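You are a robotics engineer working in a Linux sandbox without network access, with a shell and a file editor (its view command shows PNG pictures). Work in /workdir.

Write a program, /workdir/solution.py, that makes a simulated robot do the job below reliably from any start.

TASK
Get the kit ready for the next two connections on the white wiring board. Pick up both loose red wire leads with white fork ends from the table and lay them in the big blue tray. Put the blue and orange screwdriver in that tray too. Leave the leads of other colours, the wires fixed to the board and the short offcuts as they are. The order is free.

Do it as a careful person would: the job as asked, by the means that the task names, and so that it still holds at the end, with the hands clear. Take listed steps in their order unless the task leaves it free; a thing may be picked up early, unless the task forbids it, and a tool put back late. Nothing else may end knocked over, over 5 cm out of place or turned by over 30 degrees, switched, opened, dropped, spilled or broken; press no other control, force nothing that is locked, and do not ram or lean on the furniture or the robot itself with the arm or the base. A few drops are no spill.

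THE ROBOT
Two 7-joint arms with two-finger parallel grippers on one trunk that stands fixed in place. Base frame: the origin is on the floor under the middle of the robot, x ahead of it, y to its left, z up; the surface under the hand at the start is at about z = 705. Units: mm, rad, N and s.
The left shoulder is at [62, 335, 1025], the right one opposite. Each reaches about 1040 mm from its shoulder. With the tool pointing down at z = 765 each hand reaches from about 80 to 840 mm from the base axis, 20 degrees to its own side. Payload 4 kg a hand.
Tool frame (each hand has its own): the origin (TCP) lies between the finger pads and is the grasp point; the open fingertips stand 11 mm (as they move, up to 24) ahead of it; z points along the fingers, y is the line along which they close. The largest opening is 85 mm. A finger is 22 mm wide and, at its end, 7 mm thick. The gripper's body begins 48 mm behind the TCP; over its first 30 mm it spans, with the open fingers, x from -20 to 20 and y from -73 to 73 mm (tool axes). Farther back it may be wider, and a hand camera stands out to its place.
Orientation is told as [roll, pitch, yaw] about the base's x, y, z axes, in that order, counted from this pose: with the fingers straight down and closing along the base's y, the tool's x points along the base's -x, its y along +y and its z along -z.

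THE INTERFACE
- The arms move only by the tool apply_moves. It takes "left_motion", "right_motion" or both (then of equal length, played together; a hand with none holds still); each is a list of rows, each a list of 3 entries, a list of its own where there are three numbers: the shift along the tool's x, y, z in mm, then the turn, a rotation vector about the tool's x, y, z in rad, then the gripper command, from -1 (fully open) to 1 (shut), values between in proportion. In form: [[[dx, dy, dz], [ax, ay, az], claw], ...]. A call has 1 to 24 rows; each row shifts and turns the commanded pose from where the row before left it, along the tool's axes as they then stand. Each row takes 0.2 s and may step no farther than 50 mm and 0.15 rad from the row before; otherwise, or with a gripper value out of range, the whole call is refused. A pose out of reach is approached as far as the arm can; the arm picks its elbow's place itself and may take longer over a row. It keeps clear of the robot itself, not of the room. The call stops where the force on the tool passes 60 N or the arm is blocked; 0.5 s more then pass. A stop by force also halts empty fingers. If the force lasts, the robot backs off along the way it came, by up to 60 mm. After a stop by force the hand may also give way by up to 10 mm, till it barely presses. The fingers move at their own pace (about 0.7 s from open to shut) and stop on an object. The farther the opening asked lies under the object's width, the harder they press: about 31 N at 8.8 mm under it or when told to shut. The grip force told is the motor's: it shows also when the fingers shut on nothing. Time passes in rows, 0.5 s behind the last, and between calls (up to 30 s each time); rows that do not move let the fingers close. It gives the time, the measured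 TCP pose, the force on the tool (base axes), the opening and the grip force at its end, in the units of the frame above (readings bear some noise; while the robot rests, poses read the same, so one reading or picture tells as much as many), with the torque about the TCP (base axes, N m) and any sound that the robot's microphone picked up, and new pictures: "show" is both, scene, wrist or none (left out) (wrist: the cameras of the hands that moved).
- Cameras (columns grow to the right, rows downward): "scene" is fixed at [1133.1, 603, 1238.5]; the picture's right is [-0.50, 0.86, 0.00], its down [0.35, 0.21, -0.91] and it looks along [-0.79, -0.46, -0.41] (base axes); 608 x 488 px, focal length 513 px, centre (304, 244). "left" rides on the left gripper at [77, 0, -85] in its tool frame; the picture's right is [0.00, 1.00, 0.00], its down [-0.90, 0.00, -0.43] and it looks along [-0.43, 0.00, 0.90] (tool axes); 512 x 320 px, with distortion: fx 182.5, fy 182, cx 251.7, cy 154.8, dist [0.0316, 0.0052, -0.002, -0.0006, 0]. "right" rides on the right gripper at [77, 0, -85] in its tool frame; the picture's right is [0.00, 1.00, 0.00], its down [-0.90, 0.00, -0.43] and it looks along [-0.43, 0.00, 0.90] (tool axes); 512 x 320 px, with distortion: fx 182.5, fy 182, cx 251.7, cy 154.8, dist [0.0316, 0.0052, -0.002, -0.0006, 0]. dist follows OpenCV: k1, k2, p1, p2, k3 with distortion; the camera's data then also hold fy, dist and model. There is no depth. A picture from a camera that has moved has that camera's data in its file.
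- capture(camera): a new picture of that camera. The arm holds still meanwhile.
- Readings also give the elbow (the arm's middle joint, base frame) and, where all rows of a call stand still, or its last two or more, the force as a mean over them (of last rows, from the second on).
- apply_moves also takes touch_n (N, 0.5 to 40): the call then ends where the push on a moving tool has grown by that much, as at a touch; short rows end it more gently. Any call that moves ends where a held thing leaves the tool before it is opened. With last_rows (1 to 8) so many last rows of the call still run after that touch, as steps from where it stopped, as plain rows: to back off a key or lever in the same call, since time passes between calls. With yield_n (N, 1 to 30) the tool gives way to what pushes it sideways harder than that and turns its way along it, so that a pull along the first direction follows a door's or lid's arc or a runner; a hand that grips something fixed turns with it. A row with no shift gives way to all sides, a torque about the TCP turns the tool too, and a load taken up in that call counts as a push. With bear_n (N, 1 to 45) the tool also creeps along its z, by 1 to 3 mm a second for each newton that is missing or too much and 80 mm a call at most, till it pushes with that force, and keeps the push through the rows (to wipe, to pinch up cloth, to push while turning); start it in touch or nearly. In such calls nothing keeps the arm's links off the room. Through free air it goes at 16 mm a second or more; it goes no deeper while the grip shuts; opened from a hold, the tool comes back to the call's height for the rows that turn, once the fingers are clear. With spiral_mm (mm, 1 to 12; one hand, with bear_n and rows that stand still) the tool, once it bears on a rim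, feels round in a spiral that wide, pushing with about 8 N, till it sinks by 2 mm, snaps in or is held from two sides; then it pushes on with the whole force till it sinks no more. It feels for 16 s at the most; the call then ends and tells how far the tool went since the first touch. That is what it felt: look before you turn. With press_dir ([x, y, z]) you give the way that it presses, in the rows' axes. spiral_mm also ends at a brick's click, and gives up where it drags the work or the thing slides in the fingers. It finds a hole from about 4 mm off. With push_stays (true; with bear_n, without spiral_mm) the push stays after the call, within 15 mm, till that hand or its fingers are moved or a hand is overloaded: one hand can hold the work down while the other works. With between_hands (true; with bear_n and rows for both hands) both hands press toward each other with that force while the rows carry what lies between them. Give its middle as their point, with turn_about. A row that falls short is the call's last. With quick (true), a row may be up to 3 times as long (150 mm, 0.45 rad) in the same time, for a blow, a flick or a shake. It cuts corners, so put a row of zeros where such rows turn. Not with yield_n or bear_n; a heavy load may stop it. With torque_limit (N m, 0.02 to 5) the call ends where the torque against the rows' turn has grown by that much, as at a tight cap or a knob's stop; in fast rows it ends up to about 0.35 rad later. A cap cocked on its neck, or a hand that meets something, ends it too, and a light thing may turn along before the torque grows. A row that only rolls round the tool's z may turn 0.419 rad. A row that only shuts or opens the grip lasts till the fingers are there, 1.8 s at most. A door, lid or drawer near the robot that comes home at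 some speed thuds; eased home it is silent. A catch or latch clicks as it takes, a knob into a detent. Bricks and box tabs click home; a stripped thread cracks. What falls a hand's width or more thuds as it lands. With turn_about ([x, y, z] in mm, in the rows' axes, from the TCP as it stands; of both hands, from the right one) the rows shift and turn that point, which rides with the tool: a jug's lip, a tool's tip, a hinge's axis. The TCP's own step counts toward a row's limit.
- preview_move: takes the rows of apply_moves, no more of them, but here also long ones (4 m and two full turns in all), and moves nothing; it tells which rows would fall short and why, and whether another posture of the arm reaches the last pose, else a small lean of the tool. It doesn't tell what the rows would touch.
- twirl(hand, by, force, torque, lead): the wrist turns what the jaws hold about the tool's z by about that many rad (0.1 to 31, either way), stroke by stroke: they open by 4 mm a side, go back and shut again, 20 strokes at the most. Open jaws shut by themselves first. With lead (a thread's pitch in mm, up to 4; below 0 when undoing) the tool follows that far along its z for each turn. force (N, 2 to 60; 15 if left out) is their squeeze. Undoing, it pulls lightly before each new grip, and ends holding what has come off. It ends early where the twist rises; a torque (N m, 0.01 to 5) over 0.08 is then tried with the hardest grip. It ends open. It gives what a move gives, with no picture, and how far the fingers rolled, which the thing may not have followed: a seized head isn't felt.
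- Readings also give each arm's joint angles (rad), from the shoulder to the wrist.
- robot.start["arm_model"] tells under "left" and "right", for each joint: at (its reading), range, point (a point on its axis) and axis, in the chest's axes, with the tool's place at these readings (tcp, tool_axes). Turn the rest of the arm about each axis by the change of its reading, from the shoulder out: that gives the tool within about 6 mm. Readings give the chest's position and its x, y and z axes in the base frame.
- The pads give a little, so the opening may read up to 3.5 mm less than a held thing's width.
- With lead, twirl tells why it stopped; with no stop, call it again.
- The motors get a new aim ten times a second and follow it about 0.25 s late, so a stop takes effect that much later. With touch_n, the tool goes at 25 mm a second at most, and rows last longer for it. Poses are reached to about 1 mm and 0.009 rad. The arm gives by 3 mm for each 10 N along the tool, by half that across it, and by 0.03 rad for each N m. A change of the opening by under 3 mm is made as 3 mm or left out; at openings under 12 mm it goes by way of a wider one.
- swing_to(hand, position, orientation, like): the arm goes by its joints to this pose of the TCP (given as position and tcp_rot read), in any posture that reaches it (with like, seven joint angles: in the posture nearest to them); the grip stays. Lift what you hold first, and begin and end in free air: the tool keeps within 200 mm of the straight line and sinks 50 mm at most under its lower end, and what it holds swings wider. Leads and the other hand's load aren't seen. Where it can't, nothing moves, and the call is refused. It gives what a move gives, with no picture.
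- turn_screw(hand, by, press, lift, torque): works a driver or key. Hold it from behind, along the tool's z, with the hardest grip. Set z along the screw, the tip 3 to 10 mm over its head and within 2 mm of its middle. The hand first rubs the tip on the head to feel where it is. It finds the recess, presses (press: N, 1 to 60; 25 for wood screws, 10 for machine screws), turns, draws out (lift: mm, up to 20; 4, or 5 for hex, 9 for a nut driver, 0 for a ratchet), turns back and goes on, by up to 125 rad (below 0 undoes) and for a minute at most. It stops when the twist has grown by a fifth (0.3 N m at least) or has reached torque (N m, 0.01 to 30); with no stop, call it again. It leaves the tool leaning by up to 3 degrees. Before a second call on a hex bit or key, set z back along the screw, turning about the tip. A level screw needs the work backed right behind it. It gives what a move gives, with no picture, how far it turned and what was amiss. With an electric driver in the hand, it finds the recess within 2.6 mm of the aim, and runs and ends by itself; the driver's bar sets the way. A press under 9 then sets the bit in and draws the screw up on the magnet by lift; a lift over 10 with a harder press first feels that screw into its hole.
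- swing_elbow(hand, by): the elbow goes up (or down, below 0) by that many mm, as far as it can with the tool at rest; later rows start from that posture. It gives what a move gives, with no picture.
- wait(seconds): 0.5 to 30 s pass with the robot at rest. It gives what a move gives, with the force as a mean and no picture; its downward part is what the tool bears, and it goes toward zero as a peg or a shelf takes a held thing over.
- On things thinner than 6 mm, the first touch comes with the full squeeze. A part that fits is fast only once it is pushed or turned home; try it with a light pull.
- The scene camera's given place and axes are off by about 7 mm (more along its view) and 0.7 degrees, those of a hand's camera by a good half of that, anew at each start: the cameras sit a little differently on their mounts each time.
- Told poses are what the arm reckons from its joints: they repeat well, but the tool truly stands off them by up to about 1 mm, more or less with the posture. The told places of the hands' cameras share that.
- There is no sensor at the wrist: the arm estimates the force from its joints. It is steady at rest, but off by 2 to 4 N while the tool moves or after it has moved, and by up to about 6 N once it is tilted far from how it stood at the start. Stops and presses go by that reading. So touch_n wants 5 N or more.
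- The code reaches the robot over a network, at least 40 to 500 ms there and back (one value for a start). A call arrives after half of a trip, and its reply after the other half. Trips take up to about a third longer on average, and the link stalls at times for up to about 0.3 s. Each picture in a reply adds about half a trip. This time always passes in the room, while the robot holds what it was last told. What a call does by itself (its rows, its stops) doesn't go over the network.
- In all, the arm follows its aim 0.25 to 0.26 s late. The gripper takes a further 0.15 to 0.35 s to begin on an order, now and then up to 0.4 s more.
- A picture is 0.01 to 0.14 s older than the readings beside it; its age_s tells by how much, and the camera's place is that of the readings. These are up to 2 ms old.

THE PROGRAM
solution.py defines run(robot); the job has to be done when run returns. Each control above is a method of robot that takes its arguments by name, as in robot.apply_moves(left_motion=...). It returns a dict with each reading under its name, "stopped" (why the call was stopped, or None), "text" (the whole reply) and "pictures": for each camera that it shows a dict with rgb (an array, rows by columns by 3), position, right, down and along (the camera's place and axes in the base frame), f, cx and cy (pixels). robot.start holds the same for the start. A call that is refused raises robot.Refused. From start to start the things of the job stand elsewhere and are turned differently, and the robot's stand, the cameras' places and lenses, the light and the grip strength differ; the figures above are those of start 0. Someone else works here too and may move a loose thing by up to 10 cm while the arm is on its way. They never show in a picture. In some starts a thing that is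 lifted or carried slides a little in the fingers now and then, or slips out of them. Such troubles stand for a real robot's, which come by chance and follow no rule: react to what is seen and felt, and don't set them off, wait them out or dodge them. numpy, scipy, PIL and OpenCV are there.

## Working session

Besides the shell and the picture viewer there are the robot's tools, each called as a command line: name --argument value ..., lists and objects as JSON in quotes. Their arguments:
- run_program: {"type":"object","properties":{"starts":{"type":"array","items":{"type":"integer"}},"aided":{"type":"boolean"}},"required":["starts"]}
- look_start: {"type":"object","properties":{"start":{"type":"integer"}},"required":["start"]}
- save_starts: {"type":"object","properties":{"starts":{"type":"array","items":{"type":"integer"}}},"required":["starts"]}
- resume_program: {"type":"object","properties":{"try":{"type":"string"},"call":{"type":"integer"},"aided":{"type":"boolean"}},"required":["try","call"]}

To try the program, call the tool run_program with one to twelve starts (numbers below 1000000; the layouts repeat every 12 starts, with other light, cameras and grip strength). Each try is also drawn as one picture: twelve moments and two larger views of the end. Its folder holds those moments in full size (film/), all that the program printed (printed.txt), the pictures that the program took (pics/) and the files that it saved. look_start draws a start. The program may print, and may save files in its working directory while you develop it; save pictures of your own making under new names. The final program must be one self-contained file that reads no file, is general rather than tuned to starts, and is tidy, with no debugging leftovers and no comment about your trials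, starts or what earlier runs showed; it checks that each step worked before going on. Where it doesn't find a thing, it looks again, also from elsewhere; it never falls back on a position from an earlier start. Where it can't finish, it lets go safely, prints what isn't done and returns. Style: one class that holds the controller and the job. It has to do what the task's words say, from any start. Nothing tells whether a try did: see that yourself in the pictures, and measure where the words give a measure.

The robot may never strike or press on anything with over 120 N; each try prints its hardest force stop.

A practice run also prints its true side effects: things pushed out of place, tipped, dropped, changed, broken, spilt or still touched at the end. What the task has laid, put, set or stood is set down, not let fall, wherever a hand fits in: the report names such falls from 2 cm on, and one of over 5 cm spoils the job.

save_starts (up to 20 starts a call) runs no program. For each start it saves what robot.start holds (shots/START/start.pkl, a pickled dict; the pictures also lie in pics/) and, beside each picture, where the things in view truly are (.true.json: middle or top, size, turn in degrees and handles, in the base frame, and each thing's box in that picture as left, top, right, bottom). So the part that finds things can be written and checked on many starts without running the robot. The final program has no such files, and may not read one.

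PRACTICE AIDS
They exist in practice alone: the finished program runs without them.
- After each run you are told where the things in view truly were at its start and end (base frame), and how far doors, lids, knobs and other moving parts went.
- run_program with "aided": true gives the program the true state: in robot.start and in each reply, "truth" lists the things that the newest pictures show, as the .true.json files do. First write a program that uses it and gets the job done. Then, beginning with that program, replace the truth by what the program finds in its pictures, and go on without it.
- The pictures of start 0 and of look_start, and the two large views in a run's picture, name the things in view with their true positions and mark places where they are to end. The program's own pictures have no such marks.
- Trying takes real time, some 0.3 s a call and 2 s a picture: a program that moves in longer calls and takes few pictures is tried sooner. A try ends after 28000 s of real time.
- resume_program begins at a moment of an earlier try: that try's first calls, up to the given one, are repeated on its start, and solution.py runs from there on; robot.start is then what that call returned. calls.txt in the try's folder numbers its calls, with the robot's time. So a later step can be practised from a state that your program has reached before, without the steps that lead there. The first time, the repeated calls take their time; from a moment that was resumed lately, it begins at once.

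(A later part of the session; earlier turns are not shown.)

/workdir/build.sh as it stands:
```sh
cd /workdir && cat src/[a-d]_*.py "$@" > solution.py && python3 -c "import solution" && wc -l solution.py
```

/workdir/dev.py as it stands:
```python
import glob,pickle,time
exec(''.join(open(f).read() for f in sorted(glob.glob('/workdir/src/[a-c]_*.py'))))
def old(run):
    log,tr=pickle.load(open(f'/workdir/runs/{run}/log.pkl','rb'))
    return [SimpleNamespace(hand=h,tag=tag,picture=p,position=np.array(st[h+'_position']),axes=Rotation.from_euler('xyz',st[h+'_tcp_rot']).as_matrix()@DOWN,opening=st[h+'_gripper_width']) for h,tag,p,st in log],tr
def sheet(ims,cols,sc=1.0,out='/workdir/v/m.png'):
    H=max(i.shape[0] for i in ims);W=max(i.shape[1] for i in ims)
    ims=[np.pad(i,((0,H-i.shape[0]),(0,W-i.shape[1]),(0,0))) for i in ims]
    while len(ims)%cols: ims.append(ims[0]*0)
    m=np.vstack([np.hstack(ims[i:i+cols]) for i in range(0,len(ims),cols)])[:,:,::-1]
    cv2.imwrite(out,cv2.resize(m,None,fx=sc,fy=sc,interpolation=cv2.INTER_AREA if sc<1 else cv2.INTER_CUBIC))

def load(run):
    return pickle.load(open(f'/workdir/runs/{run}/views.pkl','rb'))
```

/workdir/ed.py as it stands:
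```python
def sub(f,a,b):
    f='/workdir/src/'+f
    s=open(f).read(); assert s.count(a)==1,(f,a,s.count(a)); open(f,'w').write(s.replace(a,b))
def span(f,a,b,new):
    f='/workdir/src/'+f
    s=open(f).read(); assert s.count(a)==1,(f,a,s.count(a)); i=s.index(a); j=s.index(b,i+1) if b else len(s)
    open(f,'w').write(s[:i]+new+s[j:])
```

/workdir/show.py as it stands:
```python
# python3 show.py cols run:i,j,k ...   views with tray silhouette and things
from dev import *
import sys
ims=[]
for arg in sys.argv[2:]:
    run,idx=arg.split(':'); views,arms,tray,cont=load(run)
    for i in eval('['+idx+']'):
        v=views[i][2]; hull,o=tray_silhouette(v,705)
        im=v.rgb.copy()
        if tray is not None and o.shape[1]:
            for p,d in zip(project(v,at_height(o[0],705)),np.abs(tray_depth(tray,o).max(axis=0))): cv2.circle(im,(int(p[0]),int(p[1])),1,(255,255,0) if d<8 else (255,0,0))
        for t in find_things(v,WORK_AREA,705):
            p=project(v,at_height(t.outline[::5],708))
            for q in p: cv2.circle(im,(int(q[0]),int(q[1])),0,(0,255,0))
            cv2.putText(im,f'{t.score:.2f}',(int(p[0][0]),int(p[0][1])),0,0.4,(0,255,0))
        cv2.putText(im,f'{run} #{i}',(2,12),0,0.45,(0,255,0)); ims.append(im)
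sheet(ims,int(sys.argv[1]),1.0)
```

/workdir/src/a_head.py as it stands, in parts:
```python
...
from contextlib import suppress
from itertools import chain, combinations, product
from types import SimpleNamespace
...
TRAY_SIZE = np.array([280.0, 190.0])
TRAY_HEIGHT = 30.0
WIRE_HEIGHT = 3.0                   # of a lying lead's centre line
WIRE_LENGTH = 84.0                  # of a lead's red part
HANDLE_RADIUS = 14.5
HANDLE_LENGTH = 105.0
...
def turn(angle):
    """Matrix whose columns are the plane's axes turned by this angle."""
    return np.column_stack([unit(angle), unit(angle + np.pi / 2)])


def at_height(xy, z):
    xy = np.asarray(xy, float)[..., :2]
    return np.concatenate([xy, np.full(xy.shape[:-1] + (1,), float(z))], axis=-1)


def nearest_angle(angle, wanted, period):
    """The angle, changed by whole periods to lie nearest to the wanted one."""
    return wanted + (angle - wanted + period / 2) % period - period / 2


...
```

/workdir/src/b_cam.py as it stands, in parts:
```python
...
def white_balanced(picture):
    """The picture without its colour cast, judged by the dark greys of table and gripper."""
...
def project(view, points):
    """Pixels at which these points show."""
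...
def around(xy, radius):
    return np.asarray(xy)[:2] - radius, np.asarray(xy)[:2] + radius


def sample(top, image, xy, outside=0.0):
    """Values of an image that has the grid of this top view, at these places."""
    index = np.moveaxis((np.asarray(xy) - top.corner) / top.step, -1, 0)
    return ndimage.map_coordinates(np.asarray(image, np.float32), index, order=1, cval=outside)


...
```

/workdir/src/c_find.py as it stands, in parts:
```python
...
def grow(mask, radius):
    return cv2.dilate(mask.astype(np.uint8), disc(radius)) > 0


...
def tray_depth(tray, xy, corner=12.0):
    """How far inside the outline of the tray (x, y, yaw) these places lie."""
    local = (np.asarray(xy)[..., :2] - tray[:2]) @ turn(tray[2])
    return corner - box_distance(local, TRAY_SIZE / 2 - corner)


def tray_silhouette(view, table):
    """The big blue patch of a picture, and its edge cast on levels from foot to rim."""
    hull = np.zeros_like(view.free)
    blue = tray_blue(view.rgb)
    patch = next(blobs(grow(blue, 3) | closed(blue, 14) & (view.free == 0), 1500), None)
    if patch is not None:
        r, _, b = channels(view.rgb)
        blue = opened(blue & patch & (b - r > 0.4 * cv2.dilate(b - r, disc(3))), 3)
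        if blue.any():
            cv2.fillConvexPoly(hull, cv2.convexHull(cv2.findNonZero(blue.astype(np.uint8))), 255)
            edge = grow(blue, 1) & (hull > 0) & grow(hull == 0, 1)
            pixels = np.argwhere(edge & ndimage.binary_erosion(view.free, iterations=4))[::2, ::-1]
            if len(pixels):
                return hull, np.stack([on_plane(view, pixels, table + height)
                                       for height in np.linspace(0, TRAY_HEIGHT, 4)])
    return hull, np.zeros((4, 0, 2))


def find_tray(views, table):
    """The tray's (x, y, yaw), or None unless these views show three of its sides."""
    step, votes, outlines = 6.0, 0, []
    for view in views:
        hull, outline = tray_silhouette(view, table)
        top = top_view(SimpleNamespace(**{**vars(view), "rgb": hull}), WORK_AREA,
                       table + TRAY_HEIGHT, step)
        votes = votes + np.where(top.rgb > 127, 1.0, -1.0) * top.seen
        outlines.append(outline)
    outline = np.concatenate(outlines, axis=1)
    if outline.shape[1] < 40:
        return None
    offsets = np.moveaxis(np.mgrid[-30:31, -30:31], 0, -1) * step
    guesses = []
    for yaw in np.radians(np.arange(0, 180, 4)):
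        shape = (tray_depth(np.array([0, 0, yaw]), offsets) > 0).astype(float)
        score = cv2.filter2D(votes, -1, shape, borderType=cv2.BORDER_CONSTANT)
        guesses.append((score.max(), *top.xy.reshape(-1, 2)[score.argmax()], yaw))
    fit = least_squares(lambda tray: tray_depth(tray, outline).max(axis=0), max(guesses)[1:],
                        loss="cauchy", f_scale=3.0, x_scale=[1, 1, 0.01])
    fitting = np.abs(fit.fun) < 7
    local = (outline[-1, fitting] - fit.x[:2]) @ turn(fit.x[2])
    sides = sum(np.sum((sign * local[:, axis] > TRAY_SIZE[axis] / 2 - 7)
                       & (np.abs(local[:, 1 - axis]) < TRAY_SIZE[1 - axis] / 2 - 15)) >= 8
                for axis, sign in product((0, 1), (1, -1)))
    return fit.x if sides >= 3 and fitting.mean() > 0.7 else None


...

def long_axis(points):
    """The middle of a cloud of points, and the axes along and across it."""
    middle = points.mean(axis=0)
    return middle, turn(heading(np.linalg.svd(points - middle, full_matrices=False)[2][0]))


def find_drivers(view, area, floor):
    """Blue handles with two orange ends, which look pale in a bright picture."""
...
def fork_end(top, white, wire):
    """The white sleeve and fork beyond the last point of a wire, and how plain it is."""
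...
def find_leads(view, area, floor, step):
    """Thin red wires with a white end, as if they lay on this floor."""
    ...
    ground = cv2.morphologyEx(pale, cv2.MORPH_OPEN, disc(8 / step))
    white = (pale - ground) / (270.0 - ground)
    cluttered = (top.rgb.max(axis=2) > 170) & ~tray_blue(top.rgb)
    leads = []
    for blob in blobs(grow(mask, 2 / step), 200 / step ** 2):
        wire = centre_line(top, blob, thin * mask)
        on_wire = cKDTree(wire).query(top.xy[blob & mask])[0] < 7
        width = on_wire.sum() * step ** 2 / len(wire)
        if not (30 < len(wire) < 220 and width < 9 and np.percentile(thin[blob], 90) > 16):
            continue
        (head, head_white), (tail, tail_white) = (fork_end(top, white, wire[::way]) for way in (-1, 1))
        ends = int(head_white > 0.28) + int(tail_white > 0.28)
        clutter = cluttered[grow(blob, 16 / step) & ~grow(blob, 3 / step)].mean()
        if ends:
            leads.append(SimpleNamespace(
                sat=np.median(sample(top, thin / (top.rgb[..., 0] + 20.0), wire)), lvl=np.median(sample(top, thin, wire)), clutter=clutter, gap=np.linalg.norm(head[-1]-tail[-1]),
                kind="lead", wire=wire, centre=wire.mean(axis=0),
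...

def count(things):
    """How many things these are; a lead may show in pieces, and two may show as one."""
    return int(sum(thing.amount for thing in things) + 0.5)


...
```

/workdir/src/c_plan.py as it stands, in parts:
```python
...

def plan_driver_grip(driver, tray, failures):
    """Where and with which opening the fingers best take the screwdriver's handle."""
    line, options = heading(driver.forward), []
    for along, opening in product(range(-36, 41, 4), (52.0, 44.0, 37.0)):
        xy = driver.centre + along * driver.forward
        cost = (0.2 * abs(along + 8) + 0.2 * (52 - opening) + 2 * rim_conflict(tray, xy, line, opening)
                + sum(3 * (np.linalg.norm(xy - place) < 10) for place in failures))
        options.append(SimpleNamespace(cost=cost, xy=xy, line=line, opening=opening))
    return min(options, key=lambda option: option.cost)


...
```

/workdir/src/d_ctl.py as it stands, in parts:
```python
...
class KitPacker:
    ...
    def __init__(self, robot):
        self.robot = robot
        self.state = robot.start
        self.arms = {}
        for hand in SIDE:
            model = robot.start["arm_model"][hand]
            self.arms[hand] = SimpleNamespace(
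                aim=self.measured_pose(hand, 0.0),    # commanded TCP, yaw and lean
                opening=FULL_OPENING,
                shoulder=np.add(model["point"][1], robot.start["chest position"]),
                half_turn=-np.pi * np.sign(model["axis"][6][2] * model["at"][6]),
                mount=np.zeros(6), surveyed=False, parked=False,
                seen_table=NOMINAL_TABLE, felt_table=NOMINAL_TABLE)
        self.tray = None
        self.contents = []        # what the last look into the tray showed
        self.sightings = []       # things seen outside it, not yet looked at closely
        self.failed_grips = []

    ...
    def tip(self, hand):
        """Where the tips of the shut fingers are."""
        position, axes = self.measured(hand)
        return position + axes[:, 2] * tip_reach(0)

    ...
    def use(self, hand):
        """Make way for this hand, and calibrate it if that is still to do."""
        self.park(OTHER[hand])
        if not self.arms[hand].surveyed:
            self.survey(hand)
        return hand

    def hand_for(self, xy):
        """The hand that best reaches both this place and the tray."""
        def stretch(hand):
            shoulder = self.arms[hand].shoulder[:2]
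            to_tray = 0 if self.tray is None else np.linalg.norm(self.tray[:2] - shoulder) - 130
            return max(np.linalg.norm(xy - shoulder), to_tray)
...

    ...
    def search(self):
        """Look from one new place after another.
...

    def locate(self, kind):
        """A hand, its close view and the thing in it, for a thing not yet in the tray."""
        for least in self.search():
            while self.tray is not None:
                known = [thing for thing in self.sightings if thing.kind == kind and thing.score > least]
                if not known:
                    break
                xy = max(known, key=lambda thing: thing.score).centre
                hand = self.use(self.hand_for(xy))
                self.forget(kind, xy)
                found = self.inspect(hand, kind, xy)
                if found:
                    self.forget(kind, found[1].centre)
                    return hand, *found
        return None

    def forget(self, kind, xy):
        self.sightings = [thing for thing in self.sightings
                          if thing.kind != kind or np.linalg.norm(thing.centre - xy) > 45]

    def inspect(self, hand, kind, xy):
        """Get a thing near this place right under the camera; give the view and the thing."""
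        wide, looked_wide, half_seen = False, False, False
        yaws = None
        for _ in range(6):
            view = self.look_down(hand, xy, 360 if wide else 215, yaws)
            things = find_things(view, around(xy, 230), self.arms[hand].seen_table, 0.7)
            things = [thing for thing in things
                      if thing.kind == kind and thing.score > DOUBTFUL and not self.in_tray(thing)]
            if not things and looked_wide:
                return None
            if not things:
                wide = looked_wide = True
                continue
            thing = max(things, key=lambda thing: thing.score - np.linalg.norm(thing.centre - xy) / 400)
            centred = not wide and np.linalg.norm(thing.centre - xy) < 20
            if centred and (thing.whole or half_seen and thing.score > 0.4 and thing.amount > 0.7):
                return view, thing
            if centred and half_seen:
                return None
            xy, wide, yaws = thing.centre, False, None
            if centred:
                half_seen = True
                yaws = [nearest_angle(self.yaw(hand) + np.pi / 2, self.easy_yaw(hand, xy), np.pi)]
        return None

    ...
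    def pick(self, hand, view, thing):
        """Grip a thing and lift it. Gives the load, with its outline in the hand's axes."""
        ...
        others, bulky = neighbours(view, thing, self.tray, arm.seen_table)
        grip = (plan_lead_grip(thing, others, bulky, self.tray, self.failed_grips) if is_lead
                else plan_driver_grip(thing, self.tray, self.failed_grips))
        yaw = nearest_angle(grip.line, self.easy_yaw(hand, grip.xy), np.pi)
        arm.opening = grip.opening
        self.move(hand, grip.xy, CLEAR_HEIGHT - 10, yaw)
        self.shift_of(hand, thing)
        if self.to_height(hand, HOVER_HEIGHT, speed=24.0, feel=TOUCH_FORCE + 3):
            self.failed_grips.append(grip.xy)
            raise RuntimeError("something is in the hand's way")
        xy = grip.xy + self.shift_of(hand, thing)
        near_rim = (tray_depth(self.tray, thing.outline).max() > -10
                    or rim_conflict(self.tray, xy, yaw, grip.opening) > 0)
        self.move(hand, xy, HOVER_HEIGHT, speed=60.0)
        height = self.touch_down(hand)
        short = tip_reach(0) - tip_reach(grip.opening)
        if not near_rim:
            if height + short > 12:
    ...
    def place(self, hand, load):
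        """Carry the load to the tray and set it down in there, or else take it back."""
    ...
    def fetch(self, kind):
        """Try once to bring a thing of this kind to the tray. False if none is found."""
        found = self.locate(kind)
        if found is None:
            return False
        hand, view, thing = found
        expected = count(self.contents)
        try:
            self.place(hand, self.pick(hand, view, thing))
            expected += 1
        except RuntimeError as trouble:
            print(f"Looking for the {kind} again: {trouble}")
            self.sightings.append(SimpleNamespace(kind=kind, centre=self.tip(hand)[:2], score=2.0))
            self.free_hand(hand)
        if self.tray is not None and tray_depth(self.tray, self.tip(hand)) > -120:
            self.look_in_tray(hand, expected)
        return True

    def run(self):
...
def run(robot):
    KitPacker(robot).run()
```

```bash
cd /workdir && python3 - <<'EOF'
from ed import *
span('c_find.py','''        if not (30 < len(wire) < 220''','def count(','''        saturation = np.median(sample(top, thin / (top.rgb[..., 0] + 20.0), wire))
        if not (30 < len(wire) < 220 and width < 9 and saturation > 0.1):
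            continue
        (head, head_white), (tail, tail_white) = (fork_end(top, white, wire[::way]) for way in (-1, 1))
        ends = int(head_white > 0.28) + int(tail_white > 0.28)
        clutter = cluttered[grow(blob, 16 / step) & ~grow(blob, 3 / step)].mean()
        if ends:
            leads.append(SimpleNamespace(
                kind="lead", wire=wire, centre=wire.mean(axis=0),
                outline=np.vstack([head[::-1], wire, tail]), radius=WIRE_HEIGHT,
                amount=len(wire) / on_wire.mean() / WIRE_LENGTH,
                whole=ends == 2 and 60 < len(wire) < 135,
                score=min(len(wire) / 75, 1) * min(saturation / 0.25, 1) * ends / 2 * (1 - clutter)))
    return leads


def find_things(view, area, floor, step=1.0):
    """The screwdrivers and the leads in view; a handle's stripes are not taken for a lead."""
    drivers, leads = find_drivers(view, area, floor), find_leads(view, area, floor, step)
    for driver in drivers:
        handle = cKDTree(driver.outline[:int(HANDLE_LENGTH)])
        leads = [lead for lead in leads if np.mean(handle.query(lead.wire)[0] < HANDLE_RADIUS + 3) < 0.7]
    return drivers + leads


''')
span('d_ctl.py','    def locate','    def forget','''    def trust(self, thing):
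        """A sighting's score, lessened by each try that has failed at its place."""
        failures = sum(np.linalg.norm(thing.centre - place) < 45 for place in self.failures)
        return thing.score * max(0.4, 0.8 ** failures)

    def locate(self, kind):
        """A hand, its close view and the thing in it, for a thing not yet in the tray."""
        for least in self.search():
            while self.tray is not None:
                best = max((thing for thing in self.sightings if thing.kind == kind),
                           key=self.trust, default=None)
                if best is None or self.trust(best) < least:
                    break
                hand = self.use(self.hand_for(best.centre))
                self.forget(kind, best.centre)
                found = self.inspect(hand, kind, best.centre)
                if found:
                    self.forget(kind, found[1].centre)
                    return hand, *found
        return None

''')
s=open('src/d_ctl.py').read()
s=s.replace('''                self.failed_grips.append(grip.xy)\n''','').replace('''            self.failed_grips.append(grip.xy)\n''','')
s=s.replace('''self.failed_grips = []''','''self.failures = []        # places at which a grip has failed''').replace('failed_grips','failures')
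s=s.replace('''key=lambda thing: thing.score - np.linalg''','''key=lambda thing: self.trust(thing) - np.linalg''')
s=s.replace('''        expected = count(self.contents)
        try:
            self.place(hand, self.pick(hand, view, thing))
            expected += 1
        except RuntimeError as trouble:
            print(f"Looking for the {kind} again: {trouble}")
            self.sightings.append(SimpleNamespace(kind=kind, centre=self.tip(hand)[:2], score=2.0))
''','''        expected, load = count(self.contents), None
        try:
            load = self.pick(hand, view, thing)
            self.place(hand, load)
            expected += 1
        except RuntimeError as trouble:
            print(f"Looking for the {kind} again: {trouble}")
            self.sightings.append(SimpleNamespace(kind=kind, centre=self.tip(hand)[:2], score=1.2))
            if load is None:
                self.failures.append(self.tip(hand)[:2])
''')
open('src/d_ctl.py','w').write(s)
sub('a_head.py','from itertools import chain, combinations','from itertools import combinations')
EOF
cat > t7.py <<'EOF'
# all looks into the tray: what is counted
from dev import *
import os,sys,re
from multiprocessing import Pool
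def job(run):
    views,arms,tray,cont=load(run); out=[]; last=None
    for l in open(f'runs/{run}/log.txt'):
        m=re.search(r'look \[(\w+)\]\s+#(\d+)',l)
        if m: last=int(m.group(2))
        if 'find_things' in l and ',0.80]' in l:
            t,c,v=views[last]
            if run<'012': v.rgb=white_balanced({'rgb':v.rgb})['rgb']
            z=arms[c].seen_table; tr=find_tray([v],z)
            if tr is None: out.append(f'#{last} NOTRAY'); continue
            th=[x for x in find_things(v,around(tr,260),z+2,0.8) if tray_depth(tr,x.outline).min()>-2]
            out.append(''.join(x.kind[0].upper() if x.whole else f'({x.kind[0]}{x.amount:.1f}#{last})' for x in th))
    return run,out
for r in Pool(2).map(job,[r for r in sorted(os.listdir('runs')) if r>=sys.argv[1]]): print(r[0],' '.join(r[1]),end='; ')
EOF
python3 t7.py 006
```

```text
006_start11 S SL SLL; 006_start2 S SL SLL; 007_start24 S SL SLL; 007_start25 S SL SLL; 007_start27 S SL SLL; 007_start28 S SL SLL; 007_start29 S SL SLL; 007_start30 S SL SLL; 008_start31 S SL SLL; 008_start32 S SL SLL; 008_start33 S SL SLL; 008_start34 S SL SL SL SL SLL; 008_start37 S SL SLL; 008_start40 S SL SLL; 012_start31 S SL; 012_start45 S SL SLL; 012_start47 S SL SLL; 012_start74 S SL SL (s1.0#24)L SLL; 012_start75 S SL SLL; 012_start76 S SL SLL; 
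```

```bash
cd /workdir && cat > t8.py <<'EOF'
from dev import *
import os,sys,re
from multiprocessing import Pool
TR={0:(407,-83,157),1:(328,-34,80),2:(413,-258,176),3:(495,0,-86),4:(547,-121,-77),5:(523,46,-97),6:(508,22,-110),7:(418,-15,73),8:(485,-41,163),9:(426,70,104),10:(394,-94,91),11:(529,-77,155)}
def job(run):
    views,arms,tray,cont=load(run); out=[]
    T=np.array(TR[int(run.split('start')[1])%12],float); T[2]=np.radians(T[2])
    rim=T[:2]+np.array([p for p in product(np.linspace(-140,140,9),np.linspace(-95,95,7)) if abs(p[0])==140 or abs(p[1])==95])@turn(T[2]).T
    for i,(t,c,v) in enumerate(views[:40]):
        if c=='scene': continue
        if run<'012': v.rgb=white_balanced({'rgb':v.rgb})['rgb']
        p=project(v,at_height(rim,735)); vis=ndimage.map_coordinates(v.free,p.T[::-1],order=0).mean()
        if vis<0.3: continue
        z=arms[c].seen_table if c in arms else arms['right' if t<50 else 'left'].seen_table
        tr=find_tray([v],z)
        d=np.linalg.norm(v.origin-at_height(T,705))
        out.append((run,i,round(vis,2),int(d),None if tr is None else (round(float(np.linalg.norm(tr[:2]-T[:2])),1),round(np.degrees(abs(nearest_angle(tr[2]-T[2],0,np.pi))),1))))
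    return out
R=sum(Pool(2).map(job,[r for r in sorted(os.listdir('runs')) if '006'<=r<'013']),[])
E=np.array([r[4] for r in R if r[4]]); print(len(R),len(E),np.percentile(E,[50,90,99,100],axis=0))
print([r[:4] for r in R if r[4] is None and r[2]>0.85]); print([r for r in R if r[4] and r[4][0]>9])
EOF
python3 t8.py
```

```text
264 150 [[3.15  0.5  ]
 [4.81  1.31 ]
 [6.251 2.1  ]
 [8.8   3.   ]]
[('006_start2', 0, np.float64(0.93), 316), ('006_start2', 1, np.float64(1.0), 407), ('007_start25', 7, np.float64(1.0), 806), ('007_start25', 9, np.float64(0.93), 349), ('007_start27', 9, np.float64(0.89), 344), ('007_start28', 7, np.float64(1.0), 895), ('007_start28', 9, np.float64(0.89), 340), ('007_start30', 9, np.float64(0.89), 339), ('008_start31', 27, np.float64(0.93), 381), ('008_start31', 34, np.float64(1.0), 754), ('008_start40', 2, np.float64(0.89), 408), ('012_start47', 8, np.float64(0.86), 268), ('012_start47', 9, np.float64(1.0), 388), ('012_start74', 3, np.float64(0.93), 303), ('012_start74', 20, np.float64(1.0), 544), ('012_start74', 22, np.float64(1.0), 372)]
[]
```

```bash
cd /workdir && python3 show.py 2 006_start2:1 008_start40:2 012_start47:8,9 012_start74:3,22; grep -h calibrate runs/012_start{47,74}/log.txt | sed 's/.*->//'
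```

```text
 [[1.15, 1.84, -9.06, 0.0, 0.0, -0.01],705.50,268]  
 [[2.47, 1.72, -6.81, -0.0, -0.0, 0.01],708.51,372]  
 [[-4.08, 2.6, 5.97, -0.0, -0.0, 0.01],704.05,80]  
 [[-4.02, 2.18, 6.91, -0.0, -0.0, 0.01],703.33,530]  
 [[2.68, 5.88, 10.02, -0.0, 0.0, 0.0],703.78,391]  
```

View /workdir/v/m.png

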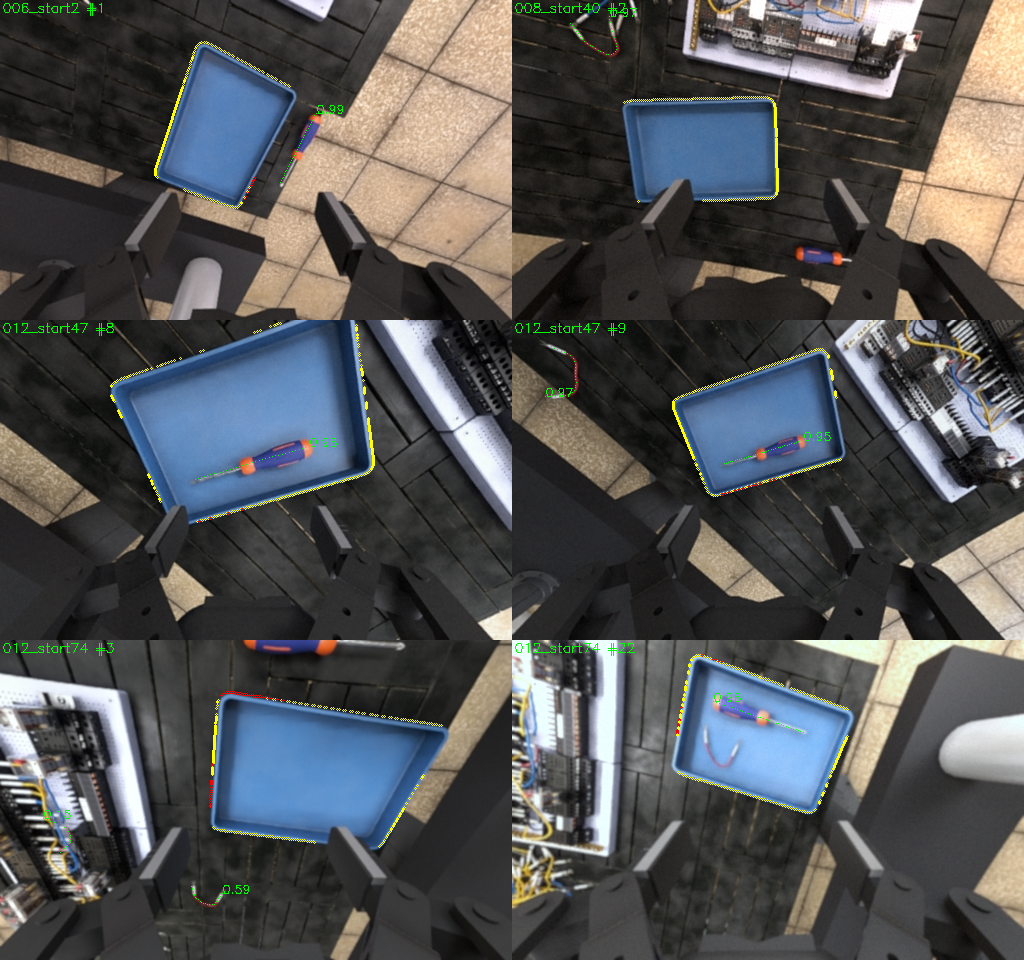

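```bash
cd /workdir && python3 - <<'EOF'
from ed import *
sub('c_find.py','''edge = grow(blue, 1) & (hull > 0) & grow(hull == 0, 1)''','''edge = blue & grow(~blue, 1) & grow(hull == 0, 3)''')
span('c_find.py','''    fit = least_squares(lambda tray''','def long_axis','''
    def misfit(state):
        """State is the tray's pose and by how much blur swells its outline."""
        return np.r_[tray_depth(state, outline).max(axis=0) + state[3], state[3] - TRAY_SWELL]

    fit = least_squares(misfit, [*max(guesses)[1:], TRAY_SWELL],
                        loss="cauchy", f_scale=3.0, x_scale=[1, 1, 0.01, 1])
    tray, swell, fitting = fit.x[:3], fit.x[3], np.abs(fit.fun[:-1]) < 7
    local = (outline[-1, fitting] - tray[:2]) @ turn(tray[2])
    sides = sum(np.sum((sign * local[:, axis] > TRAY_SIZE[axis] / 2 - 7)
                       & (np.abs(local[:, 1 - axis]) < TRAY_SIZE[1 - axis] / 2 - 15)) >= 8
                for axis, sign in product((0, 1), (1, -1)))
    return tray if sides >= 3 and fitting.mean() > 0.7 and abs(swell - TRAY_SWELL) < 8 else None


def shows_tray_at(view, tray, table):
    """Whether the part of the tray that this view shows bears out this pose."""
    outline = tray_silhouette(view, table)[1]
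    fitting = np.abs(tray_depth(tray, outline).max(axis=0) + TRAY_SWELL) < 7
    return len(fitting) > 30 and fitting.mean() > 0.85


''')
sub('a_head.py','''WIRE_HEIGHT =''','''TRAY_SWELL = 2.0                    # by how much its outline looks wider than it is
WIRE_HEIGHT =''')
EOF
python3 t8.py
```

```text
264 172 [[1.2   0.3  ]
 [3.39  0.6  ]
 [6.59  0.929]
 [8.6   1.7  ]]
[('006_start2', 19, np.float64(0.89), 256), ('007_start25', 7, np.float64(1.0), 806), ('007_start25', 9, np.float64(0.93), 349), ('007_start27', 7, np.float64(1.0), 779), ('007_start27', 9, np.float64(0.89), 344), ('007_start28', 7, np.float64(1.0), 895), ('007_start28', 9, np.float64(0.89), 340), ('007_start30', 7, np.float64(0.89), 761), ('007_start30', 9, np.float64(0.89), 339)]
[]
```

```bash
cd /workdir && bash build.sh dbg.py
```

```text
1143 solution.py
```

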